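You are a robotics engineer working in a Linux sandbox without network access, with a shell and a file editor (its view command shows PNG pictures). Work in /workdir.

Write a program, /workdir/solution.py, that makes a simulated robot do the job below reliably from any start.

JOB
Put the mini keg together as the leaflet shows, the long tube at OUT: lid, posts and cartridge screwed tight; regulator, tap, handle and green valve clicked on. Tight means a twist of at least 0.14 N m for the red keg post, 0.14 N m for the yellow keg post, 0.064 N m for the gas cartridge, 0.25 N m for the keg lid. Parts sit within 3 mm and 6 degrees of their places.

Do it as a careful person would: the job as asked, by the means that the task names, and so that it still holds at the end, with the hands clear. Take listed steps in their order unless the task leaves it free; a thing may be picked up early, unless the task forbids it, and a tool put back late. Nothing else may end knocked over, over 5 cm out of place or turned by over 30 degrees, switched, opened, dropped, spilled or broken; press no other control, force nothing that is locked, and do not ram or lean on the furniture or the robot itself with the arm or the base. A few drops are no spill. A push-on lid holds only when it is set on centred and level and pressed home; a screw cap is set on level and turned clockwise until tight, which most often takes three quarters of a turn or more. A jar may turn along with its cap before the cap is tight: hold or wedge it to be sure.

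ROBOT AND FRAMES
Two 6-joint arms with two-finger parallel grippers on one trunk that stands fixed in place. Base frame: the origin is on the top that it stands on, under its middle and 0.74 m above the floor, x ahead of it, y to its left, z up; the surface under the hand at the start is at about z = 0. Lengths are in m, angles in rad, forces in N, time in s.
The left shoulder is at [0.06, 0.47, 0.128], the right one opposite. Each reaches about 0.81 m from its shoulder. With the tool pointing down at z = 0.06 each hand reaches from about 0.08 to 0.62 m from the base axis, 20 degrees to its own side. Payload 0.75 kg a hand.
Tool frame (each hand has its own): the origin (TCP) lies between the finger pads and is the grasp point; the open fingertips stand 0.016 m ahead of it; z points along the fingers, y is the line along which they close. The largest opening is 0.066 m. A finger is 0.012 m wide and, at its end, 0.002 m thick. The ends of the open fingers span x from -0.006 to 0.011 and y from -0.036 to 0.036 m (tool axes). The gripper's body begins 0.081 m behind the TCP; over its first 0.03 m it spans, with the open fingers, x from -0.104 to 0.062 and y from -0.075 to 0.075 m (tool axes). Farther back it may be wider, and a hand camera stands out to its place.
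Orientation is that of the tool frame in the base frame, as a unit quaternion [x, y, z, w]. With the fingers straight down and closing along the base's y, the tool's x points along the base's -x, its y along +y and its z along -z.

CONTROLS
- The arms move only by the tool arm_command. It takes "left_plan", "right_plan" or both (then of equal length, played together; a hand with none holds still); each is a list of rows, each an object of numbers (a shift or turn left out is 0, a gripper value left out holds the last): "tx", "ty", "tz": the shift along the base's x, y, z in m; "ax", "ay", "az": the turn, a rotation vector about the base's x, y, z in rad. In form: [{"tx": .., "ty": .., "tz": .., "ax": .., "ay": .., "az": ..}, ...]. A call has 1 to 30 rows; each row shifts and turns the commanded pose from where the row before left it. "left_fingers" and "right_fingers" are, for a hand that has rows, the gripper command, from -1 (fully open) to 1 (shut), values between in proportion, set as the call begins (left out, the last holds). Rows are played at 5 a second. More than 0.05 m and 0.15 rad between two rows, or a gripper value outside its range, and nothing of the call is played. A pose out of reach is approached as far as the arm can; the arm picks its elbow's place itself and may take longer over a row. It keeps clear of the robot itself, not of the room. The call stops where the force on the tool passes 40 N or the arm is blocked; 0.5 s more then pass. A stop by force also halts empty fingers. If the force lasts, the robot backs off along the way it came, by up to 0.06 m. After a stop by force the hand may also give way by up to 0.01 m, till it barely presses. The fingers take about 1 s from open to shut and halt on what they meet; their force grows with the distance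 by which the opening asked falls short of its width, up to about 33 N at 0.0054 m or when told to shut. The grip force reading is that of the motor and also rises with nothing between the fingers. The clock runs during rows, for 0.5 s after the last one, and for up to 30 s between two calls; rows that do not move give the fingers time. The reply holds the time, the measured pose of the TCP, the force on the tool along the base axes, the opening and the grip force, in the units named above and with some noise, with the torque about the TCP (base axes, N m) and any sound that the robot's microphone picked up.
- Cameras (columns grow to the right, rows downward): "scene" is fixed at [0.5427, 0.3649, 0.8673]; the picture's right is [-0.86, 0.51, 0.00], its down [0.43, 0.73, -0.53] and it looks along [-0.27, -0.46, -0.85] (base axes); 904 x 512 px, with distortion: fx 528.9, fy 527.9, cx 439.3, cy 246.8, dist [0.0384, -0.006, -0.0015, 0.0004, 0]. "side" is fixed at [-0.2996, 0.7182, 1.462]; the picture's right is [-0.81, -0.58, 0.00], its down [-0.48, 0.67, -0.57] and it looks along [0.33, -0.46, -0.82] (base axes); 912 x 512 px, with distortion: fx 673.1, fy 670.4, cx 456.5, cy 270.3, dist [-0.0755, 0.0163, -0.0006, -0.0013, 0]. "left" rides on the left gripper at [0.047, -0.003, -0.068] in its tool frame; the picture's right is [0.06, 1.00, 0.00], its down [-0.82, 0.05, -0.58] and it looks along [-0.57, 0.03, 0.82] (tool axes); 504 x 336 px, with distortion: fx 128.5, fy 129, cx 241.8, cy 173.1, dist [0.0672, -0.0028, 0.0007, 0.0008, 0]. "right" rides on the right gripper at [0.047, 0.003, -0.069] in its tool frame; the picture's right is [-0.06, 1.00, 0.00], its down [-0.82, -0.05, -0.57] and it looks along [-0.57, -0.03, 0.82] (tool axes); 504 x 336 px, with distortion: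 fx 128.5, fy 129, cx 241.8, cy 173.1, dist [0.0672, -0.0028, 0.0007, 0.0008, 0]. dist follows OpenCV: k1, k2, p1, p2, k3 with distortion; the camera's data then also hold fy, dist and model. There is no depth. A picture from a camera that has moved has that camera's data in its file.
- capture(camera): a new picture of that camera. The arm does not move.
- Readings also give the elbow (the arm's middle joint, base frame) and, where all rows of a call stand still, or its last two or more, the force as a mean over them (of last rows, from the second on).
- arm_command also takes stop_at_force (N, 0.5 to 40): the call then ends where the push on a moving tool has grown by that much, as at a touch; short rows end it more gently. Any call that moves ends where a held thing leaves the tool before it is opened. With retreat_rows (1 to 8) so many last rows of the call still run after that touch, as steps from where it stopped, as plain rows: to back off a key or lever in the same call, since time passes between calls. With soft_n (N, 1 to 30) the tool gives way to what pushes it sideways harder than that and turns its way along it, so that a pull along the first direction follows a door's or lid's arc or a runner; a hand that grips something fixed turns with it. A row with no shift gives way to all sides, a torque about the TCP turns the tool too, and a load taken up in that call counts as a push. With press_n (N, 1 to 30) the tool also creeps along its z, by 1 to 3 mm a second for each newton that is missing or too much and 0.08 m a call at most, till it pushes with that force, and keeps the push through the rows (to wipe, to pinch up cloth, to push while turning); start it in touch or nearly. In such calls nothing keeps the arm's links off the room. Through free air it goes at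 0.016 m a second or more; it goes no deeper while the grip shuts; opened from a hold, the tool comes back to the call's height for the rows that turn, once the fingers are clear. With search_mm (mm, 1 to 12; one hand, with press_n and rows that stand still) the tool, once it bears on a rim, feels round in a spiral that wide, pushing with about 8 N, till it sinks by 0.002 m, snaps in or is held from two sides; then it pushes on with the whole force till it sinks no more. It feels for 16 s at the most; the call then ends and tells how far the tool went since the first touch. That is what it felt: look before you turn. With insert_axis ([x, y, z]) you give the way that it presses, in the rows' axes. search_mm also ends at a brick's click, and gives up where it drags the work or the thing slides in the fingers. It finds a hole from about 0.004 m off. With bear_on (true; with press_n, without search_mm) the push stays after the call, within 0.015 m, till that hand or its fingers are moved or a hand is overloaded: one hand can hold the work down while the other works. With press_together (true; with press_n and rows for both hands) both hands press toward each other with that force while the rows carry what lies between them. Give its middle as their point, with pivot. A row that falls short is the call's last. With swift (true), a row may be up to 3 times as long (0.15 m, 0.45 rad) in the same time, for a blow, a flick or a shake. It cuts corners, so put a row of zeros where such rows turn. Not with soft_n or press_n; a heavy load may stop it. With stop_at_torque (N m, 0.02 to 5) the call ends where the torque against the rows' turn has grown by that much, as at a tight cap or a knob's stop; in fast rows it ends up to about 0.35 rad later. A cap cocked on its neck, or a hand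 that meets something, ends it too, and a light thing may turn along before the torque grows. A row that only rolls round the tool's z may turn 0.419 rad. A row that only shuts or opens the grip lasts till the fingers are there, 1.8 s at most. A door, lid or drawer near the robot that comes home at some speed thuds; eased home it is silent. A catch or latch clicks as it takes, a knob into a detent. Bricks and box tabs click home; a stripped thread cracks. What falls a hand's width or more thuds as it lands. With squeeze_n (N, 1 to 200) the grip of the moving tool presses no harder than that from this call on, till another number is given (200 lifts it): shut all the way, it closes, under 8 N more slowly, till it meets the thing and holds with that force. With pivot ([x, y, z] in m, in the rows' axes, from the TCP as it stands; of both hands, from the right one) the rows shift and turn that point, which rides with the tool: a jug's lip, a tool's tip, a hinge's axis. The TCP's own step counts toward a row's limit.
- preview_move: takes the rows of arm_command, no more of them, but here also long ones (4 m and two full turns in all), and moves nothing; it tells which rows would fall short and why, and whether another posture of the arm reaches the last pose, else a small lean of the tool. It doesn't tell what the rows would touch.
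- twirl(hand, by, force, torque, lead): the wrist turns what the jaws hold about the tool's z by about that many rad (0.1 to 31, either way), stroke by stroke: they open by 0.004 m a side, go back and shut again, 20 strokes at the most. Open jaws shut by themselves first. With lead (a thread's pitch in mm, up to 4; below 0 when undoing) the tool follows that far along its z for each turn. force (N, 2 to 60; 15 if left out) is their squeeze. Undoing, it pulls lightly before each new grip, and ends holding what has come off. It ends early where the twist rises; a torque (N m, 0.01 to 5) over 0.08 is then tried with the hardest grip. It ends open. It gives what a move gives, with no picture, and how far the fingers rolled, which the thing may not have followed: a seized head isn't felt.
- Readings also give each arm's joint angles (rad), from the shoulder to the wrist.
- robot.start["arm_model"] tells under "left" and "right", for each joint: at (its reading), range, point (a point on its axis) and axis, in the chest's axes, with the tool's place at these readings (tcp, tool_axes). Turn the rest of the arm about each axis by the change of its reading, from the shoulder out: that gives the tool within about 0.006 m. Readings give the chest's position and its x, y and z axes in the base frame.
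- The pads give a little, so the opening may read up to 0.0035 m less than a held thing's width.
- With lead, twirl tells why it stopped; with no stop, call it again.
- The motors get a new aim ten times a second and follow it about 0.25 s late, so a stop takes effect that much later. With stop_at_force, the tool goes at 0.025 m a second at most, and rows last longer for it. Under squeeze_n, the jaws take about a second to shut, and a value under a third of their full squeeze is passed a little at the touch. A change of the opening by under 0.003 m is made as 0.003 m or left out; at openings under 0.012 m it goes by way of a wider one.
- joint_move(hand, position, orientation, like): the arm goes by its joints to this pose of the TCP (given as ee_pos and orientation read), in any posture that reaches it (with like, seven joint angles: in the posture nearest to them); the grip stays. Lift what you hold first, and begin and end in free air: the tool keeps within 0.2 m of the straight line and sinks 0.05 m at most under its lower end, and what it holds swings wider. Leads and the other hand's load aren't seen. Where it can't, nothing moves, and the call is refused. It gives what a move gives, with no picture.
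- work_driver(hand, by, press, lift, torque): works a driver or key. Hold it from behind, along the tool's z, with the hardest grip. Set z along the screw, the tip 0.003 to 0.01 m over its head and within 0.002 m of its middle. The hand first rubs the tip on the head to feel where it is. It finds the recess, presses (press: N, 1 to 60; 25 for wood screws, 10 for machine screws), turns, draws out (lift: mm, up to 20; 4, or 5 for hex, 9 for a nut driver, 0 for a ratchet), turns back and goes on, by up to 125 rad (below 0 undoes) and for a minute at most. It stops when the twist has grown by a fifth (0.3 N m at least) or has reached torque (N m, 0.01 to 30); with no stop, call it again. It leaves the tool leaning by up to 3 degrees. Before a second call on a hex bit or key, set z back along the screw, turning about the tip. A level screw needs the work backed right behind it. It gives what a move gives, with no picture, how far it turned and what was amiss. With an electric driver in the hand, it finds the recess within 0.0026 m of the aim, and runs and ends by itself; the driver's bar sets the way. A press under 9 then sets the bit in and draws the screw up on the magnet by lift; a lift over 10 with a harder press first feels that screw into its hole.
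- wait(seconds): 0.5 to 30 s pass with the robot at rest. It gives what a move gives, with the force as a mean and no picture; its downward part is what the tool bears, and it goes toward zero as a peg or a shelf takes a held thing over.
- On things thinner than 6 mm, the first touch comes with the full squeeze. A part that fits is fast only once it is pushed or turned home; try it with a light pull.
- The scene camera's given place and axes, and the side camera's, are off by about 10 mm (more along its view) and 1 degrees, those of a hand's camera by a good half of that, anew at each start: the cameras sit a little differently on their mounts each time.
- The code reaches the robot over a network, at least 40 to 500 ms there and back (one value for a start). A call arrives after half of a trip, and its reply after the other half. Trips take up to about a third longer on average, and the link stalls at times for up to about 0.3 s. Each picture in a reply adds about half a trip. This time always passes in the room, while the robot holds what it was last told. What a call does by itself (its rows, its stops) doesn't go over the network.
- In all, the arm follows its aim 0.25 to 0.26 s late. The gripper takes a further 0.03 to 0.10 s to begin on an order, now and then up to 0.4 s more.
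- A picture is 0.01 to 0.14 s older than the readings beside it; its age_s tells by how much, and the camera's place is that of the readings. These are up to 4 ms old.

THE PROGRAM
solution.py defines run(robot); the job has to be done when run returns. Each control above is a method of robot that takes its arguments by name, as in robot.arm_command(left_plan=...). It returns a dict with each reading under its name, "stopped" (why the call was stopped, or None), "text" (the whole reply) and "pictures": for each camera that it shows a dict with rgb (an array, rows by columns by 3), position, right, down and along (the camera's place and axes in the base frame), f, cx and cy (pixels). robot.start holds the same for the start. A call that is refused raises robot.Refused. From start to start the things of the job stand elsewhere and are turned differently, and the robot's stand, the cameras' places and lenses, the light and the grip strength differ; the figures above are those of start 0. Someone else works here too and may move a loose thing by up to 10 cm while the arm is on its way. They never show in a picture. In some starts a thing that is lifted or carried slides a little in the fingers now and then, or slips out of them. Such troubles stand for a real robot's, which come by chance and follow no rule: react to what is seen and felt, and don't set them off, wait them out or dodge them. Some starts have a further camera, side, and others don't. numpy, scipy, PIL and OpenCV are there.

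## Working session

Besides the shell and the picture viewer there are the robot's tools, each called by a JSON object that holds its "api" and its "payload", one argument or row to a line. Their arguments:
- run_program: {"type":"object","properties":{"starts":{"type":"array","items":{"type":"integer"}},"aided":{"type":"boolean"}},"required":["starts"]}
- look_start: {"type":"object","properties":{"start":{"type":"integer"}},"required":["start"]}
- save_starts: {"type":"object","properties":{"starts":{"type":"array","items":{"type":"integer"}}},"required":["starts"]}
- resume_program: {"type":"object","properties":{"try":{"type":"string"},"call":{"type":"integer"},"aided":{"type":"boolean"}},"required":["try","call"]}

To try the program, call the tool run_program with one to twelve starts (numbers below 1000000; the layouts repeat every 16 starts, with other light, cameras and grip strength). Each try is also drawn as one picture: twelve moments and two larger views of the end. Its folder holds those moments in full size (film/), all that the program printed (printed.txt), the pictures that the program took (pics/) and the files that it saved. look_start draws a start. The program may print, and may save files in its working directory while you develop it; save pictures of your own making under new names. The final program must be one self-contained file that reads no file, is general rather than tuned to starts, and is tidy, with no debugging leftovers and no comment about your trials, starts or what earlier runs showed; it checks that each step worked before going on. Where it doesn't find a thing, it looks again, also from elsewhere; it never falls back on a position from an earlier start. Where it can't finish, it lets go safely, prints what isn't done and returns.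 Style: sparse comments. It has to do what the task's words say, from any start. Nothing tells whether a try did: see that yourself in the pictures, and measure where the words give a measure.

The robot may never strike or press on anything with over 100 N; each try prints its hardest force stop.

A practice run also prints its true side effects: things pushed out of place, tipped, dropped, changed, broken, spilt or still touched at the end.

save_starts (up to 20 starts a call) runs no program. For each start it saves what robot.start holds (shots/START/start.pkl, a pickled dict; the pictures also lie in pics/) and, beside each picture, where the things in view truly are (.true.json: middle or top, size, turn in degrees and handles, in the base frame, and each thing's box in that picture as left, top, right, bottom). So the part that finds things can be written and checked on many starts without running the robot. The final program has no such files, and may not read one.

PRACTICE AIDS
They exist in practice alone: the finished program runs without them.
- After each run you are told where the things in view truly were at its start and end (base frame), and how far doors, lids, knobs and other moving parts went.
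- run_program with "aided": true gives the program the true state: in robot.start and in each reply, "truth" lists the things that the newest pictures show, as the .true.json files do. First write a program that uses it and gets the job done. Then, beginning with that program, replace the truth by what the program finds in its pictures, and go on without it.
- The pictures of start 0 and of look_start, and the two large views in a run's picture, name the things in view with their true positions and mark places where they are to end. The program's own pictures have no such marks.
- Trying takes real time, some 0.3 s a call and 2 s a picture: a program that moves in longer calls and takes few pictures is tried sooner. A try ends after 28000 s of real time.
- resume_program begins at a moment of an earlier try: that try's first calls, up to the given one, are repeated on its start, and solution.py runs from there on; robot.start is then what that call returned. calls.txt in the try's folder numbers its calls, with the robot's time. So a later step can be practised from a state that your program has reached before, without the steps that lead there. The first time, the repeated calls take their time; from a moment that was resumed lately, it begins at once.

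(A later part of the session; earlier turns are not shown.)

View /workdir/tmp/a.png

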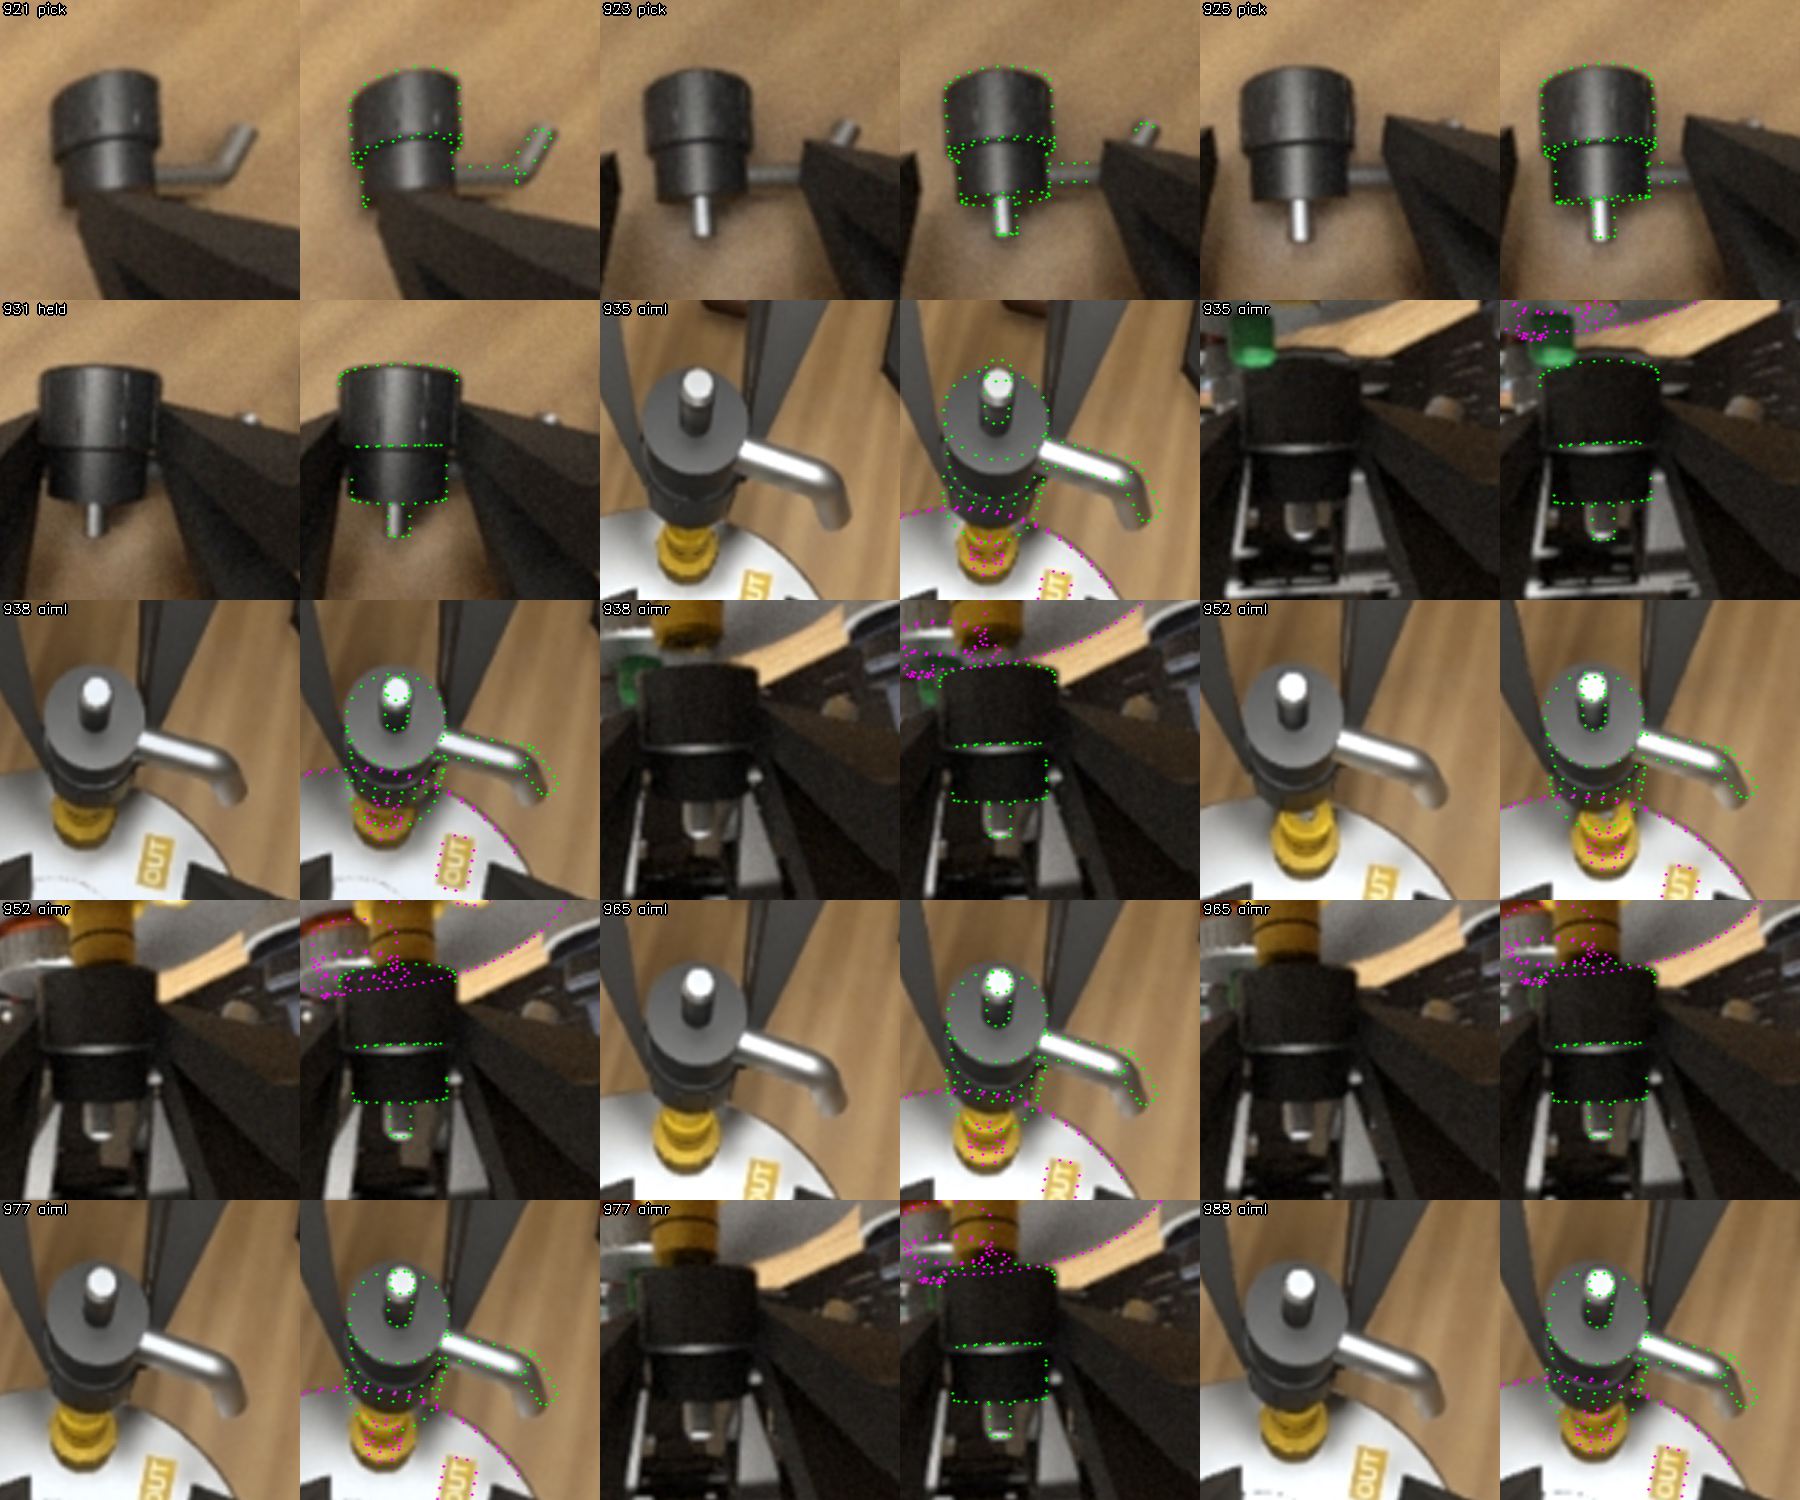

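```bash
cd /workdir && wc -l src/*.py && cat dev/lib.py dev/wrap.py dev/ed.py
```

```text
   120 src/00_geometry.py
   301 src/10_vision.py
   125 src/20_hand.py
   166 src/30_kinds.py
   357 src/40_arm.py
   109 src/50_find.py
   227 src/55_parts.py
   130 src/60_survey.py
   156 src/65_scene.py
   196 src/70_plan.py
   143 src/80_handle.py
   342 src/85_steps.py
    23 src/90_run.py
  2395 total
"""loads the concatenated sources as this module's namespace, plus drawing helpers"""
import os
os.environ.setdefault('OPENBLAS_NUM_THREADS','1')
import glob, pickle, json, time, sys
for _f in sorted(glob.glob(os.environ.get('LIBSRC','/workdir/src')+'/*.py')): exec(compile(open(_f).read(),_f,'exec'))
np.set_printoptions(precision=4, suppress=True, linewidth=170)
def montage(ims,cols,out='/workdir/tmp/a.png'):
    h=max(i.shape[0] for i in ims); w=max(i.shape[1] for i in ims)
    M=np.zeros((h*((len(ims)+cols-1)//cols),w*cols,3),np.uint8)
    for k,i in enumerate(ims): M[k//cols*h:k//cols*h+i.shape[0],k%cols*w:k%cols*w+i.shape[1]]=i
    cv2.imwrite(out,M[...,::-1])
def draw(p,uvs=(),size=400,box=None,text='',gamma=1,pad=8,rgb=None):
    """box: (x0,y0,x1,y1), 'auto' (round the first point set) or None (whole)"""
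    rgb=p.rgb if rgb is None else rgb
    if isinstance(box,str):
        if len(uvs[0]): lo,hi=uvs[0].min(0),uvs[0].max(0); r=(hi-lo).max()/2+pad; c=(lo+hi)/2; box=np.r_[c-r,c+r]
        else: box=None
    if box is None: box=(0,0,rgb.shape[1],rgb.shape[0])
    s=size/(box[2]-box[0]); A=np.array([[s,0,-box[0]*s],[0,s,-box[1]*s]],float)
    im=cv2.warpAffine(rgb,A,(size,int((box[3]-box[1])*s+.5)),flags=cv2.INTER_CUBIC)
    if gamma!=1: im=(255*(im/255.)**gamma).astype(np.uint8)
    for uv,col in zip(uvs,[(0,255,0),(255,0,255),(0,255,255),(0,0,255),(255,255,0)]*9):
        for u in np.reshape(uv,(-1,2)): cv2.circle(im,tuple(np.round(np.clip((u-box[:2])*s,-999,9999)*16).astype(int)),13,col,-1,cv2.LINE_AA,4)
    if text: cv2.putText(im,text,(3,13),0,.45,(0,0,0),3); cv2.putText(im,text,(3,13),0,.45,(255,255,255),1)
    return im
def oldpic(f):
    d=pickle.load(open(f[:-4]+'.pkl','rb')); d['rgb']=cv2.imread(f)[...,::-1].copy(); p=Picture(d); p.state=d['state']; p.truth=d['truth']; return p
class Tape:
    """records every reply for replay"""
    def __init__(s,robot):
        s.robot=robot; s.start=robot.start; s.Refused=robot.Refused; s.n=0; s.f=open('tape.pkl','wb'); pickle.dump(('start',{},robot.start),s.f); s.t0=time.time()
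    def __getattr__(s,name):
        if name.startswith('__'): raise AttributeError(name)
        def call(**k):
            s.n+=1
            try: r=getattr(s.robot,name)(**k)
            except s.Refused as e:
                print('REFUSED',name,e); pickle.dump((name,k,{'refused':str(e)}),s.f); raise
            lean=dict(r); lean['pictures']={c:{**p,'rgb':cv2.imencode('.png',p['rgb'])[1]} for c,p in (r.get('pictures') or {}).items()}
            pickle.dump((name,k,lean),s.f); s.f.flush(); s.last=r
            if r.get('truth'): s.truth=r['truth']
            if r.get('stopped'): print('  [stop]',s.n,name,r['stopped'])
            return r
        return call
def tape(run):
    f=open(f'{run}/tape.pkl','rb'); out=[]
    while True:
        try: out.append(pickle.load(f))
        except Exception: return out
def unpack(r):
    r=dict(r); r['pictures']={c:{**p,'rgb':cv2.imdecode(p['rgb'],1)} for c,p in r['pictures'].items()}; return r
class Replay:
    class Refused(Exception): pass
    def __init__(s,run,n=0): s.T=tape(run); s.start=s.T[0][2]; s.n=n
    def __getattr__(s,name):
        if name.startswith('__'): raise AttributeError(name)
        def call(**k):
            s.n+=1; n,_,r=s.T[s.n]
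            assert n==name,(s.n,n,name)
            if 'refused' in r: raise s.Refused(r['refused'])
            if r.get('truth'): s.truth=r['truth']
            return unpack(r)
        return call
class _P(pickle.Pickler):
    def persistent_id(s,o):
        if isinstance(o,(Tape,Replay)): return 'robot'
        if isinstance(o,Kind):
            for k,v in globals().items():
                if v is o: return k
    def reducer_override(s,o):
        if isinstance(o,Picture):
            d={k:v for k,v in o.__dict__.items() if k not in('cache','rgb','free')}
            return _pic,(cv2.imencode('.png',o.rgb)[1],cv2.imencode('.png',o.free)[1]),d
        return NotImplemented
def _pic(rgb,free):
    p=Picture.__new__(Picture); p.rgb=cv2.imdecode(rgb,1); p.free=cv2.imdecode(free,0); return p
def dump(o,name): _P(open(name,'wb')).dump(o)
def undump(name,robot=None):
    class U(pickle.Unpickler):
        def persistent_load(s,k): return robot if k=='robot' else globals()[k]
    return U(open(name,'rb')).load()
def truths(start):
    out={}
    for f in glob.glob(f'/workdir/shots/{start%16}/pics/*.true.json'):
        for t in json.load(open(f))['things']: out[t['name'],tuple(t['centre'])]=t
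    return list(out.values())
def start_no(): return int(os.getcwd().split('start')[-1].split('_')[0])

NAMES={'lid gasket':GASKET,'keg lid':LID,'relief valve':VALVE,'short dip tube':SHORT_TUBE,'long dip tube':LONG_TUBE,'poppet valve':POPPET,'red keg post':RED_POST,'yellow keg post':YELLOW_POST,'gas regulator':REGULATOR,'tap coupler':TAP,'tap handle':HANDLE,'gas cartridge':CARTRIDGE,'tube block':TUBE_BLOCK,'cartridge block':CARTRIDGE_BLOCK,'valve block':VALVE_BLOCK}

# ---- debugging hooks
SHOWN=[0]; ROBOT=[None]
def note(*words):
    out=[]
    for x in words:
        if isinstance(x,np.ndarray) and x.ndim: out.append('['+' '.join(f'{v:.1f}' for v in x.ravel())+']')
        elif isinstance(x,(float,np.floating,np.ndarray)): out.append(f'{float(x):.2f}')
        else: out.append(str(x))
    open('log.txt','a').write(f'{getattr(ROBOT[0],"n",0):4} '+' '.join(out)+'\n')
def shown(name,picture,*fits):
    os.makedirs('my',exist_ok=True); SHOWN[0]+=1
    uvs=[picture.project(edge_points(picture,k.bodies,T,spacing=4)[0]) for k,T in fits]
    k,T=fits[0]; u=picture.project(carry(T,k.skin if hasattr(k,'skin') else KEG.bodies[0].corners())); lo,hi=u.min(0),u.max(0); r=max((hi-lo).max()/2+14,32); c=(lo+hi)/2; box=np.r_[c-r,c+r]
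    n=getattr(ROBOT[0],"n",0)
    im=np.hstack([draw(picture,(),300,box,f'{n} {name}'),draw(picture,uvs,300,box)])
    cv2.imwrite(f'my/{n:04}_{name}.png',im[...,::-1])
def truth_of(kind,near=None):
    tr=[t for t in getattr(ROBOT[0],'truth',[]) if NAMES.get(t['name']) is kind or (kind is KEG and t['name']=='mini keg')]
    if near is not None: tr.sort(key=lambda t:norm(near-t['centre']))
    return tr[0] if tr else None
def say_truth(kind,near=None):
    t=truth_of(kind,near); k=truth_of(KEG)
    if t and k:
        rel=turn(Z,-k['yaw']*DEG)@(np.array(t['centre'])-[*k['centre'][:2],0])
        note('TRUTH',kind.name,rel*1e3,'yaw',t['yaw'],'tilt',t['tilt'],'keg',np.array(k['centre'])*1e3,k['yaw'],k['tilt'],{a:b for a,b in t.items() if a not in('name','centre','size','yaw','tilt','box','foot_top_z')} or '')
    else: note('TRUTH none',kind.name,t)
Solid.bore=-1.
def guarded(f):
    def run(robot):
        robot=ROBOT[0]=Tape(robot)
        try: f(robot)
        except Exception as e:
            import traceback; note(traceback.format_exc()[-900:]); print('EXC',repr(e)[:150])
    return run
def resumed(robot,path):
    S=undump(path,robot); w=S['w']; w.reading=robot.start; w.robot=robot; robot.n=S['n']; return S
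def said(w): return [l for l in w.reading['text'].split('\n') if not l.startswith(('left','right','clock','chest'))]
def true_pose(p):
    t=truth_of(p.kind,p.middle); return frame(p=np.r_[np.array(t['centre'])[:2]-p.middle[:2],0])@p.pose
def best_plan(w,keg,p,seat,lift=0,rise=0.02,arms=None):
    low=carry(p.pose,p.kind.skin)[:,2].min(); p.pose=shift(z=-low+(.004 if any(len(t.kind.holes) and t.distance(p.pose[:3,3]+UP*.005)<0 for t in w.things) else 0))@p.pose
    yc=np.where(HEADINGS==0,0,0 if p.kind.round else 3.)
    plan=min([Plan(a,pick_costs(a,p),place_costs(a,p.kind,keg.pose@seat@shift(z=lift),rise,[p]),p.kind,yc) for a in arms or w.arms],key=lambda p:p.cost)
    note('====',p.kind.name,plan.arm.side,'cost',plan.cost,'lean',plan.lean/DEG,'depth',plan.depth*1e3,'at',plan.point*1e3,'yaw',plan.yaw/DEG,'low',low*1e3)
    assert np.isfinite(plan.cost); return plan
def fetch(B,p,plan,seat,height):
    arm=plan.arm; park(B.world.other(arm))
    for k in range(4):
        try:
            B.pick(p,plan); return B.hover(plan,seat,height)
        except Stopped as e:
            assert 'left the tool' in str(e)
            note('LOST'); arm.load=None; arm.set_fingers(plan.opening); arm.look(); say_truth(p.kind,p.middle); p.pose=true_pose(p)
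def rel(B,arm,seat):
    D=inverse(B.keg.pose@seat)@arm.pose@arm.grip; return np.r_[D[:3,3]*1e3,rotvec(bend(UP,D[:3,2]))[:2]/DEG]
def get_plan(B,p,seat,lift=0,rise=0.02):
    w=B.world; keg=B.keg; yc=np.where(HEADINGS==0,0,0 if p.kind.round else 3.)
    places={a:place_costs(a,p.kind,keg.pose@seat@shift(z=lift),rise,[p]) for a in w.arms}
    for k in range(2):
        picks={a:pick_costs(a,p) for a in w.arms}
        plan=cheapest(best_transfer(a,p.kind,picks[a],places[a],yc) for a in w.arms)
        note('====',p.kind.name,plan.arm.side,'cost',plan.cost,'lean',plan.lean/DEG,'depth',plan.depth*1e3,'at',plan.point*1e3,'yaw',plan.yaw/DEG)
        if plan.cost<7 or k: break
        cost,first,M=way_round(w,p,picks,places,yc); note('relay',cost,first.cost,first.arm.side,first.lean/DEG,M[:3,3]*1e3)
        if cost+2>plan.cost: break
        arm=first.arm; park(w.other(arm)); B.pick(p,first)
        goal=M@inverse(arm.grip); arm.travel(arm.solve(shift(z=.025)@goal),1); arm.slide(goal,step=.005,rest=2)
        p.pose=arm.pose@arm.grip; arm.set_fingers(first.opening); arm.load=None; arm.slide(arm.pose@shift(z=-BACK_OFF),rest=2)
    assert np.isfinite(plan.cost); return plan
Kind.holes=np.zeros((0,3)); Kind.holds=()
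def upgrade(B):
    B.__class__=Bench
    for a in B.world.arms: a.plan=None
    return B
def off(arm,home): 
    D=inverse(home@arm.grip)@arm.pose@arm.grip; return np.r_[home[:3,:3]@arm.grip[:3,:3]@D[:3,3]*1e3,rotvec(bend(UP,D[:3,2]))[:2]/DEG]
Picture.hands=[]; Picture.loads=[]
"""dev entry: the real run() with logging, truth lines and a state saved after each step"""
import sys; sys.path.insert(0,'/workdir/dev')
import lib
from lib import *
Thing.__str__=lambda p:(lambda t:'err '+str(np.round((p.middle-t['centre'])*1e3).astype(int).tolist())+f' tilt {t["tilt"]:.0f}' if t else '')(truth_of(p.kind,p.middle))
_complete=Bench.complete; _init=Bench.__init__; _recover=Bench.recover; _sits=Bench.sits
def save(B,k): dump(dict(w=B.world,B=B,n=ROBOT[0].n,k=k),f'state{k}.pkl'); note('SAVED',k,'t',float(B.world.reading['clock']))
def complete(B,step):
    _complete(B,step)
    if step.thread: say_truth(step.kind,carry(B.keg.pose,step.seat[:3,3]))
    save(B,STEPS.index(step)+1)
def init(B,w): _init(B,w); save(B,0)
_load=Bench.sight_load; _mark=Bench.mark_seated; EXTRA=[0]
def case(name,**k):
    os.makedirs('cases',exist_ok=True); dump(dict(truth=getattr(ROBOT[0],'truth',[]),**k),f'cases/{ROBOT[0].n:04}_{name}.pkl')
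def sits(B,part,step,pictures,felt=False):
    case('sits',B=B,part=part,k=STEPS.index(step),pictures=pictures)
    r=_sits(B,part,step,pictures,felt); say_truth(step.kind,carry(B.keg.pose,step.seat[:3,3])); return r
def load(B,pictures):
    case('load',B=B,pictures=pictures); return _load(B,pictures)
def mark(B,part,step):
    if EXTRA[0] and step.kind in (SHORT_TUBE,LONG_TUBE,POPPET):
        note('EXTRA'); B.sits(part,step,close_views(B.world,carry(B.keg.pose@part.seat,UP*part.kind.height)))
    _mark(B,part,step)
Bench.sight_load=load; Bench.mark_seated=mark
Bench.complete=complete; Bench.__init__=init; Bench.sits=sits
@guarded
def whole(robot):
    os.system('cp -r /workdir/src src'); lib.run(robot)
def rest_of(path,last=13):
    @guarded
    def run(robot):
        S=resumed(robot,glob.glob('/workdir/runs/'+path)[0]); B=S['B']; B.__class__=Bench
        try:
            for step in STEPS[S.get('k',12):last]: B.complete(step)
        except Trouble as e: print('Stopped',e)
        clear_away(B.world,B)
    return run
def sub(f,a,b,n=1):
    f='/workdir/src/'+f.replace('.py','')+'.py'; s=open(f).read(); assert s.count(a)>=1,(f,a); open(f,'w').write(s.replace(a,b,n))
def between(f,a,b,new):
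    f='/workdir/src/'+f.replace('.py','')+'.py'; s=open(f).read(); i=s.index(a); j=s.index(b,i) if b else len(s); open(f,'w').write(s[:i]+new+s[j:])
```

```bash
cd /workdir && cat src/80_handle.py
```

```text
# ---------------------------------------------------------------- handling parts

HELD_DOUBT = np.array([1.1 * MM, 0.3 * MM, 1.1 * MM, 0.015, 0.02, 0.05])
SLID_DOUBT = np.array([4 * MM, 0.3 * MM, 4 * MM, 0.015, 0.15, 0.05])


class Hands(Scene):
    """Takes parts up and sets them down."""

    def sight_load(self, pictures):
        """Checks how the part lies in the fingers of the hand that took the last picture.

        The farther a slide, the more clearly it has to show to be believed."""
        arm, tool, both = pictures[-1].arm, pictures[-1].tool, len(pictures) > 1
        kind, plan = arm.load.kind, arm.plan
        T, about = tool @ plan.grip, carry(plan.grip, plan.point)
        edges = edges_of(kind, blockers_of(self.near(T[:3, 3], [arm.load], 0.03)))
        axes = T[:3, :3] @ plan.axes
        doubt = np.sqrt(HELD_DOUBT * SLID_DOUBT) if both else HELD_DOUBT
        fit = Fit(pictures, edges, T, plan.point, doubt, (2.5, 2, 1.5), axes, (0.1 * MM, 0.001))
        x, z, tilt = grid(span(9, 1.5) * MM, span(9, 1.5) * MM, span(24, 3) * DEG).T
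        moves = tool @ shift(x, 0, z) @ frame(turn(Y, tilt), about) @ frame(p=-about) @ inverse(tool)
        slid = max((Fit(pictures, edges, T, plan.point, SLID_DOUBT, (2, 1.5, 1.5), axes, start=start)
                    for start in likeliest(pictures, edges, T, moves)), key=lambda fit: fit.score)
        note('load', len(pictures), fit.score, difference(plan.grip, inverse(tool) @ fit.pose, about) * 1e3,
             'slid', slid.score, difference(plan.grip, inverse(tool) @ slid.pose, about) * 1e3, arm.opening * 1e3)
        way = norm(carry(slid.pose, kind.skin) - carry(fit.pose, kind.skin)).mean() / MM
        if slid.score > max(fit.score, 0.1) * (1 + (0.12 if both else 0.2) * (1 + way)):
            fit = slid
            note('SLID', way)
        arm.grip = inverse(tool) @ fit.pose
        return fit

    def recheck(self, part, pictures):
        before = part.pose
        score = refit(part, pictures, blockers_of(self.near(part.middle, [part], 0.05)))
        note('fit', score, difference(before, part.pose, part.middle) * 1e3)
        shown('pick', pictures[-1], (part.kind, part.pose))
        if score < POSSIBLE:
            raise Trouble(f'the {part.kind.name} is not where it was')

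    def close_in(self, part, plan):
        """Brings the open fingers round a part, looking at it on the way."""
        arm, pictures = plan.arm, []
        blockers = blockers_of(self.near(part.middle, [part], 0.05))

        def look():
            pictures.append(arm.look())
            self.recheck(part, pictures)
            return part.pose @ plan.tool

        goal = part.pose @ plan.tool
        aside = arm.solve(goal @ frame(p=ring(0.04, 8, -0.05)[2:7]))
        aside = aside[arm.reaches(aside, 0.02)]
        eyes = (arm.tool(aside) @ arm.mount())[:, :3, 3]
        free = [not hidden(eye, part.middle + ring(0.008, 4), blockers).any() for eye in eyes]
        aside = aside[free][arm.room(aside[free]) > 0.012] if any(free) else []
        if len(aside):
            arm.travel(aside[effort(aside, arm.q).argmin()], 2, plan.opening)
            goal = look()
        arm.travel(arm.solve(arm.within_reach(goal @ shift(z=-BACK_OFF))), 2, plan.opening)
        arm.slide(look() @ shift(z=-0.01), rest=2)
        goal = look()
        arm.settle(goal @ shift(z=-0.01), TIP, 0.7 * MM, 2 * MM, 2)
        arm.slide(goal, rest=2)
        return arm.settle(goal, TIP, 0.7 * MM, 1 * MM, 2)

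    def grip(self, part, plan, squeeze):
        arm = plan.arm
        arm.set_fingers(0, squeeze)
        note('shut', arm.opening * 1e3, plan.width * 1e3, arm.read('grasp_force'))
        if not -5.5 * MM < arm.opening - plan.width < 2.5 * MM:
            raise Trouble(f'the fingers missed the {part.kind.name}')
        grip = inverse(arm.pose) @ part.pose
        plan.grip = shift(y=-carry(grip, plan.point)[1]) @ grip
        plan.held, part.taken_from = arm.opening, part.pose
        arm.load, arm.grip, arm.plan = part, plan.grip, plan

    def pick(self, part, plan):
        arm = plan.arm
        park(self.world.other(arm))
        pose, rise = grounded(self.world, part)
        plan.opening = min(plan.width + play_at(arm, part, pose[None] @ plan.tool, np.array([plan.width]), rise)[1], WIDE)
        note('close', self.close_in(part, plan) * 1e3)
        self.grip(part, plan, part.kind.squeeze)
        arm.slide(arm.within_reach(shift(z=rise + 0.01) @ arm.pose), rest=2)
        picture = arm.look()
        shown('held', picture, (part.kind, self.sight_load([picture]).pose))

    def let_go(self, arm):
        part = arm.load
        part.pose = arm.pose @ arm.grip
        arm.load = None
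        arm.set_fingers(arm.plan.width + RELEASE)
        arm.withdraw(BACK_OFF)

    def put_down(self, arm, pose):
        arm.travel(arm.solve(arm.within_reach(shift(z=0.025) @ pose @ inverse(arm.grip))), 2)
        self.sight_load([arm.look()])
        low = carry(pose, arm.load.kind.skin)[:, 2].min()
        arm.slide(arm.within_reach(shift(z=-low) @ pose @ inverse(arm.grip)), step=0.005, rest=2)
        self.let_go(arm)

    def set_aside(self, arm):
        part, plan = arm.load, arm.plan
        poses = np.array(table_poses(self.world, part, part.taken_from))
        costs = access_cost(arm, poses @ inverse(arm.grip), np.full(len(poses), plan.width), PLAY,
                            [UP * 0.025], [part])
        self.put_down(arm, poses[costs.argmin()] if np.isfinite(costs.min()) else part.taken_from)

    def free_hand(self, arm, rise=0.02):
        """After a mishap: notes whether the hand has lost its part, and backs it away from things."""
        arm.relax()
        part = arm.load
        if part and arm.opening < 2.5 * MM:
            part.pose, arm.load = arm.pose @ arm.grip, None
            over_keg = norm((part.middle - self.keg.middle)[:2]) < 0.09 and part.middle[2] > DECK * MM / 2
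            part.pose = shift(z=over_keg * DECK * MM + 0.01 - part.middle[2]) @ part.pose
        if arm.load:
            arm.slide(arm.within_reach(shift(z=rise) @ arm.pose), rest=2)
        elif arm.room(arm.q) < 0.02:
            arm.set_fingers(min(arm.opening + PLAY, WIDE))
            arm.withdraw(BACK_OFF)

    def choose(self, part, places, yaw_cost):
        """The best grasp that also serves at the seat; the part is moved first where that helps."""
        arms, kind = self.world.arms, part.kind
        for moves_left in (2, 1, 0):
            picks = {arm: pick_costs(arm, part) for arm in arms}
            plan = cheapest(best_transfer(arm, kind, picks[arm], places[arm], yaw_cost) for arm in arms)
            note('====', kind.name, plan.arm.side, 'cost', plan.cost, 'lean', plan.lean / DEG, 'depth', plan.depth * 1e3,
                 'at', plan.point * 1e3, 'yaw', plan.yaw / DEG)
            if plan.cost < 7 or not moves_left:
                break
            cost, first, pose = way_round(self.world, part, picks, places, yaw_cost)
            if not cost + 2 < plan.cost:
                break
            note('relay', cost, first.cost, first.arm.side, first.lean / DEG, pose[:3, 3] * 1e3)
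            self.pick(part, first)
            self.put_down(first.arm, pose)
        if not np.isfinite(plan.cost):
            raise Trouble(f'no way to take the {kind.name}')
        return plan
```

```bash
cd /workdir && cat src/85_steps.py
```

```text
# ---------------------------------------------------------------- putting parts on

class Thread:
    """Pitch (mm) and turns of a thread; where the part is held (height and width, mm); the
    squeeze and the push on it (N); and the twist at which it counts as tight (N m)."""

    def __init__(self, pitch, turns, height, width, squeeze, push, twist):
        self.pitch, self.height, self.width = np.array([pitch, height, width]) * MM
        self.turns, self.squeeze, self.push, self.twist = turns, squeeze, push, twist


class Step:
    """A part's seat on the keg (x, z) and the way there, in mm.

    Counted from the seat, the part is free at clear, meets the narrow fit at mouth, has surely
    entered it at inside, is let go at lift and then stands at rest."""

    def __init__(self, kind, x, z, play, heights, thread=None, click=False):
        self.kind, self.seat, self.thread, self.click = kind, shift(x * MM, 0, z * MM), thread, click
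        self.clear, self.mouth, self.inside, self.lift, self.rest = np.array(heights) * MM
        self.play = play * MM


POST_THREAD = Thread(1.5, 3, 28, 17.4, 200, 2, 0.14)
STEPS = [
    Step(GASKET, 0, 112, 2, (14, 14, 18, 13, 0)),
    Step(LID, 0, 118, 1.2, (8, 8, 6.7, 4, 4), Thread(2, 2, 10, 53.6, 28, 6, 0.25)),
    Step(VALVE, 0, 125.5, 1.5, (6.5, 6.5, 9, 3.5, 3.5), click=True),
    Step(SHORT_TUBE, -PORT_X, 90, 0.9, (34, 34, 29, 22, 0)),
    Step(LONG_TUBE, PORT_X, 20, 0.9, (104, 104, 99, 24, 0)),
    Step(POPPET, -PORT_X, 120, 0.6, (7, 7, 5, 0, 0)),
    Step(POPPET, PORT_X, 120, 0.6, (7, 7, 5, 0, 0)),
    Step(RED_POST, -PORT_X, 112.7, 1.2, (32, 11.3, 8.3, 4.5, 4.5), POST_THREAD),
    Step(YELLOW_POST, PORT_X, 112.7, 1.2, (32, 11.3, 8.3, 4.5, 4.5), POST_THREAD),
    Step(REGULATOR, -PORT_X, 128, 0.7, (17.5, 17.5, 12, 1, 1), click=True),
    Step(TAP, PORT_X, 128, 0.7, (17.5, 17.5, 12, 1, 1), click=True),
    Step(CARTRIDGE, -PORT_X, 159, 0.8, (9, 9, 5.5, 3, 3), Thread(1, 3, 31, 17.8, 22, 2, 0.064)),
    Step(HANDLE, PORT_X, 158.5, 1.2, (10.5, 10.5, 6, 1.5, 1.5), click=True)]
SPOTS = grid(span(4, 0.25), span(4, 0.25), [0]) * MM
SEAT_DOUBT = np.array([0.7 * MM, 0.7 * MM, 1 * MM, 0.03, 0.03, 0.05])
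ATTEMPTS, PECKS, LIGHT = 7, 16, 6.


class Bench(Hands):
    """Puts the parts on the keg."""

    part = witness = None

    def watch(self, arm, step, home):
        """Brings the other hand to where its camera sees the seat from another side; gives that arm."""
        other, seat = self.world.other(arm), home @ arm.grip
        point, above = carry(seat, UP * step.mouth), shift(z=step.mouth + 0.004)
        q, eyes = viewpoints(other, point, (0.13, 0.15, 0.18, 0.22, 0.27), range(-75, 31, 10), 0.02, 36)
        tools = [arm.pose, shift(z=step.lift) @ home, arm.within_reach(home @ shift(z=-BACK_OFF))]
        centres, radii = arm.balls(arm.solve(np.array(tools)), arm.plan.width + RELEASE)
        marks = np.vstack([carry(seat, ring(step.kind.foot + MM, 8, step.mouth + z)) for z in (0.001, 0.005, 0.009)])
        blockers = blockers_of(self.near(point, [arm.load], 0.1)) + [(hand_hulls(arm.opening), above @ home)]
        own = (above @ home @ arm.mount())[:3, 3]
        worth = np.sin(angle_between(eyes - point, own - point)) / norm(eyes - point) * ramp(unit(eyes - point)[:, 2], 0, 0.3)
        options = []
        for k in np.argsort(-worth)[:150]:
            balls, sizes = other.balls(q[k])
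            if np.nanmin(norm(balls[:, None, None] - centres) - sizes[:, None, None] - radii) > 0.03:
                seen = 1 - hidden(eyes[k], marks, blockers).mean()
                options.append((worth[k] * seen - 0.15 * effort(q[k], other.q), k))
        for value, k in sorted(options, reverse=True)[:3]:
            note('watch', value, (eyes[k] - point) * 1e3, angle_between(eyes[k] - point, own - point) / DEG)
            try:
                other.travel(q[k], rest=2)
                return other
            except Trouble:
                other.relax()

    def both_looks(self, arm):
        return [eye.look() for eye in (self.witness, arm) if eye]

    def aim(self, arm):
        """Looks at the held part and the keg; gives the tool frame that has the part in its seat."""
        if abs(arm.opening - arm.plan.held) > 3 * MM:
            raise Trouble(f'the {arm.load.kind.name} has slipped')
        seat = arm.load.seat
        keg, pictures = self.register(self.both_looks(arm), seat[:3, 3])
        load = self.sight_load(pictures)
        for picture in pictures: shown('aim' + picture.arm.side[0], picture, (arm.load.kind, load.pose), (KEG, keg))
        return frame((flat_pose(keg) @ seat)[:3, :3], carry(keg, seat[:3, 3])) @ inverse(arm.grip)

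    def hover(self, arm, step):
        self.witness, home = None, self.keg.pose @ arm.load.seat @ inverse(arm.grip)
        arm.travel(arm.solve(arm.within_reach(shift(z=step.clear + 0.02) @ home)), 2)
        self.witness = self.watch(arm, step, home)
        arm.slide(shift(z=step.clear + 0.008) @ self.aim(arm), step=0.004, rest=2, learn=0.8)
        if step.clear > step.mouth:
            home = self.aim(arm)
            self.centre(arm, carry(home, arm.grip[:3, 3]) + UP * (step.clear + 0.004), 0.7 * MM)
            arm.slide(shift(z=step.mouth - step.clear + 0.003) @ arm.pose, step=0.005, rest=2, learn=0.5)

    def centre(self, arm, spot, within):
        """Brings the held part's foot to a spot, leaving the hand turned as it is."""
        foot = arm.grip[:3, 3]
        arm.dip(foot, spot[2])
        return arm.settle(frame(p=spot - carry(arm.pose, foot)) @ arm.pose, foot, within, 1.5 * MM)

    def lower(self, arm, step, level):
        """Lets the held part down under a light push; level is the height of its seat."""
        depth = step.lift if step.kind is GASKET else max(step.rest, step.mouth - 0.009) - 0.002
        arm.dip(arm.grip[:3, 3], level + depth, LIGHT)
        if step.kind is VALVE:
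            arm.feel_in(22)

    def insert(self, arm, step):
        """Sets the held part into its fit. After each miss the likeliest untried spot is next."""
        odds, presses = (1 + (norm(SPOTS) / MM) ** 2) ** -2, 0
        hits = np.exp(-(norm(SPOTS[:, None] - SPOTS) / (step.play + 0.3 * MM)) ** 2)
        for _ in range(PECKS):
            home = self.aim(arm)
            if angle_between((arm.pose @ arm.grip)[:3, 2], UP) > (1.5 if step.kind is LONG_TUBE else 3) * DEG:
                note('upright', angle_between((arm.pose @ arm.grip)[:3, 2], UP) / DEG)
                arm.slide(shift(z=step.mouth + 0.007) @ home, step=0.004, rest=2, learn=0.5)
            aside, foot = SPOTS[(hits @ odds).argmax()], arm.grip[:3, 3]
            seat = carry(home, foot)
            self.centre(arm, seat + aside + UP * (step.mouth + 0.003), 0.3 * MM)
            before = carry(arm.pose, foot) - seat
            self.lower(arm, step, seat[2])
            landed = carry(arm.pose, foot) - seat
            note('try', aside[:2] * 1e3, 'from', before * 1e3, 'to', landed * 1e3, 'mouth', step.mouth * 1e3, arm.read('wrist_force'), landed[2] < step.inside)
            if landed[2] < step.inside and (self.click(arm) if step.click else self.entered(arm, step)):
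                return self.sink(arm, seat + UP * step.lift)
            presses += step.click and landed[2] < step.inside
            odds = odds * (1 - 0.8 * np.exp(-(norm(SPOTS - landed * [1, 1, 0]) / (step.play + 0.3 * MM)) ** 2))
            arm.dip(foot, seat[2] + step.mouth + 0.007)
            if presses > 2:
                break
        raise Trouble(f'the {step.kind.name} does not go in')

    def entered(self, arm, step):
        """Whether a second look also shows the held part's foot down in the fit."""
        home = self.aim(arm)
        off = carry(arm.pose, arm.grip[:3, 3]) - carry(home, arm.grip[:3, 3])
        note('IN seen', off * 1e3)
        return off[2] < step.inside + 1.2 * MM and norm(off[:2]) < 0.007

    def sink(self, arm, spot):
        """Takes the foot of a tube that has found its port on down to a spot."""
        start = arm.pose
        way = carry(start, arm.grip[:3, 3])[2] - spot[2]
        for down in np.linspace(0, way, int(way / 0.025) + 2)[1:] if way > 0.006 else ():
            arm.slide(shift(z=-down) @ start, step=0.005, rest=2, learn=0.5)
            note('sink', (arm.pose[:3, 3] - start[:3, 3]) * 1e3, arm.read('wrist_force'))
        arm.relax()

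    def click(self, arm):
        """Presses harder and harder, and once more after the snap."""
        q = arm.q
        for force in (10, 15, 20, 25, 29, 33):
            snapped = self.world.snaps
            arm.press(q, arm.grip[:3, 3], force)
            note('press', force, arm.read('wrist_force'))
            if snapped:
                break
        arm.relax()
        return self.world.snaps

    def pat(self, arm):
        """Pushes the gasket down round the neck with the tips of the open fingers."""
        down = frame(arm.pose[:3, :3], self.keg.middle + UP * 0.005) @ frame(p=-TIP)
        arm.set_fingers(0.045)
        arm.slide(shift(z=0.02) @ down, rest=2)
        arm.settle(shift(z=0.02) @ down, TIP, 1 * MM, 2 * MM, 2)
        arm.slide(down, step=0.004, rest=2)
        note('pat', (arm.pose[:3, 3] - down[:3, 3]) * 1e3, arm.read('wrist_force'))
        arm.withdraw(BACK_OFF)

    def sits(self, part, step, pictures, felt=False):
        """Whether the pictures show a part standing in its seat, and not what it would hide there.

        felt: it was felt to go in, which for a tube is better proof than the little that shows."""
        kind = part.kind
        keg, pictures = self.register(pictures, part.seat[:3, 3])
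        T = keg @ part.seat @ shift(z=step.rest)

        def covered(picture, keg):
            P, t = self.keg_edges(picture, keg)
            behind = hidden(picture.eye, P, [(kind.bodies, T)])
            return P[behind], t[behind]

        blockers = blockers_of(self.near(T[:3, 3], [part], 0.05))
        fit = Fit(pictures, edges_of(kind, blockers), T, kind.middle, SEAT_DOUBT, (2, 1.5), slack=VIEW_SLACK)
        bare = Fit(pictures, covered, keg, part.seat[:3, 3], SEAT_DOUBT / 3, (1.5,))
        score = merit(kind, fit, pictures, blockers) - 0.55 * bare.score
        note('sits', kind.name, score, bare.score, len(pictures), difference(T, fit.pose, fit.about) * 1e3)
        for picture in pictures[-2:]: shown('sits' + picture.arm.side[0], picture, (kind, fit.pose))
        if kind in (SHORT_TUBE, LONG_TUBE):
            return score > (0.03 if felt else 0.12)
        return score > (0.13 if kind is POPPET else 0.26)

    def mark_seated(self, part, step):
        if step.thread:
            part.seat = part.seat @ shift(z=step.rest)
        part.turns, part.torques, part.firm, part.tight = 0., [0.04], 0, not step.thread
        part.pose = self.keg.pose @ part.seat
        self.seated.append(part)

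    def screw(self, part, step):
        """Turns a part clockwise, stroke by stroke, till the torque shows that it is tight."""
        thread, facing = step.thread, part.pose[:3, :3]
        plan = cheapest(best_stroke(arm, part, thread.height, thread.width) for arm in self.world.arms)
        if not np.isfinite(plan.cost):
            raise Trouble(f'no way to turn the {part.kind.name}')
        arm = plan.arm
        note('stroke', arm.side, plan.cost, plan.arc / DEG, plan.lean / DEG)
        park(self.world.other(arm))
        self.close_in(part, plan)
        while True:
            start, axis = part.pose @ plan.tool, part.pose[:3, 3]
            way_left = part.seat[2, 3] - step.seat[2, 3]

            def sunk(angle):
                return min(thread.pitch * angle / (2 * np.pi), way_left)

            def turned(angles):
                q = arm.solve(np.array([nudged(start, np.r_[0, 0, -sunk(a), 0, 0, -a], axis) for a in angles]))
                if not arm.reaches(q, -0.1).all():
                    raise Trouble('out of reach')
                return q

            self.grip(part, plan, thread.squeeze)
            arm.load = None
            angle = self.stroke(arm, part, plan.arc, thread, turned)
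            part.seat = step.seat if part.tight else shift(z=-sunk(angle)) @ part.seat
            arm.relax()
            arm.set_fingers(plan.opening)
            if part.tight:
                break
            if part.turns > thread.turns + 1.5:
                raise Trouble(f'the {part.kind.name} does not get tight')
            arm.follow(turned(np.linspace(angle, 0, int(angle / 0.14) + 2)), rest=2)
            picture = arm.look()
            self.sight_keg([picture], part.seat[:3, 3])
            part.pose = frame(facing, part.pose[:3, 3])
            self.recheck(part, [picture])
            arm.settle(part.pose @ plan.tool, UP * DEPTHS[1], 0.6 * MM, 1.5 * MM, 3)
        arm.withdraw(BACK_OFF)
        self.find_keg(arm)

    def stroke(self, arm, part, arc, thread, turned):
        """Turns the held part through an arc, or till the twist stays well above that of tight."""
        angle, opening, log = 0., arm.opening, []
        while angle < arc - 0.05 and not part.tight:
            near_end = part.turns > thread.turns - 0.25
            way = np.linspace(angle, min(angle + (0.14 if part.firm else 0.25 if near_end else 0.5), arc), 7)
            path = turned(way)
            stopped = arm.follow(path[1:], rest=0, force=thread.push, stop_at_torque=1.6 * thread.twist)
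            angle = way[-1]
            if stopped:
                angle = np.interp(arm.q[5], path[:, 5], way)
                arm.follow(turned(angle + np.arange(1, 5) * 0.03), rest=0, force=thread.push)
                angle += 0.12
            part.turns += (angle - way[0]) / (2 * np.pi)
            part.torques.append(arm.read('torque')[2])
            twist = (part.torques[-1] - np.median(part.torques)) / thread.twist
            slipped = arm.opening < opening - 2.5 * MM
            firm = twist > (1.35 if near_end else 2.4) or (stopped or slipped) and part.turns > thread.turns
            part.firm = part.firm + 1 if firm else 0
            part.tight = part.firm > 1 or near_end and twist > 2.4
            log.append(f'{"S" * int(stopped)}{"X" * int(slipped)}{part.torques[-1] * 100:.0f}/{arm.read("wrist_force")[2]:.0f}')
            if slipped:
                break
        note('stroke', ' '.join(log), arm.opening * 1e3, 'turns', part.turns, part.tight)
        return angle

    def take(self, part, step):
        """Picks a part up in a way that serves at its seat; gives the arm."""
        arms, kind = self.world.arms, part.kind
        seat = self.keg.pose @ step.seat @ shift(z=step.lift)
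        places = {arm: place_costs(arm, kind, seat, step.clear - step.lift + 0.016, step.play, [part]) for arm in arms}
        plan = self.choose(part, places, (HEADINGS != 0) * (0. if kind.round else 15.))
        part.seat = step.seat @ spin(plan.yaw)
        self.pick(part, plan)
        return plan.arm

    def attempt(self, step):
        if not self.part:
            parts = self.loose(step.kind) or [self.search(step.kind)]
            if parts == [None]:
                raise Trouble(f'the {step.kind.name} was not found')
            self.part = max(parts, key=lambda part: part.middle[1])
            self.part.seat = step.seat
        part = self.part
        if part not in self.seated:
            arm = next((arm for arm in self.world.arms if arm.load), None) or self.take(part, step)
            self.hover(arm, step)
            self.insert(arm, step)
            self.let_go(arm)
            if step.kind is GASKET:
                self.pat(arm)
            if not step.click and not self.sits(part, step, self.both_looks(arm), felt=True):
                raise Trouble(f'the {part.kind.name} is not in its seat')
            self.mark_seated(part, step)
        if not part.tight:
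            self.screw(part, step)

    def recover(self, step, keep):
        """Frees the hands and looks where the keg and the part now are. keep: go on with a held part."""
        part, arms = self.part, self.world.arms
        seat = self.keg.pose @ step.seat
        for arm in arms:
            if arm.load and step.click and self.world.snaps:
                self.let_go(arm)
            foot = carry(arm.pose, arm.grip[:3, 3]) - seat[:3, 3] if arm.load else np.ones(3)
            self.free_hand(arm, max(0.02, step.clear + 0.01 - foot[2]) if norm(foot[:2]) < 0.02 else 0.02)
        arm = max(arms, key=lambda arm: effort(arm.q, home_angles(arm)) + 9 * bool(arm.load))
        if arm.load and not (keep and abs(arm.opening - arm.plan.held) < 3 * MM):
            self.set_aside(arm)
        self.find_keg(arm)
        if part in self.seated and not part.tight and part.turns < 0.5:
            self.seated.remove(part)
            part.seat = step.seat
        if not part or arm.load or part in self.seated:
            return
        if step.click and self.world.snaps:
            return self.mark_seated(part, step)
        seat = self.keg.pose @ part.seat
        if norm((part.middle - seat[:3, 3])[:2]) < 0.04 and self.sits(
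                part, step, close_views(self.world, carry(seat, UP * part.kind.height))):
            part.pose = self.keg.pose @ part.seat @ shift(z=step.rest)
            if not step.click:
                self.mark_seated(part, step)
        else:
            self.find_again(part)
            self.part = None

    def complete(self, step):
        self.part, self.world.snaps = None, 0
        for failures in range(ATTEMPTS):
            try:
                if failures:
                    self.recover(step, failures % 2)
                return self.attempt(step)
            except MISHAPS as trouble:
                note('TROUBLE', trouble)
                if failures == ATTEMPTS - 1:
                    raise
```

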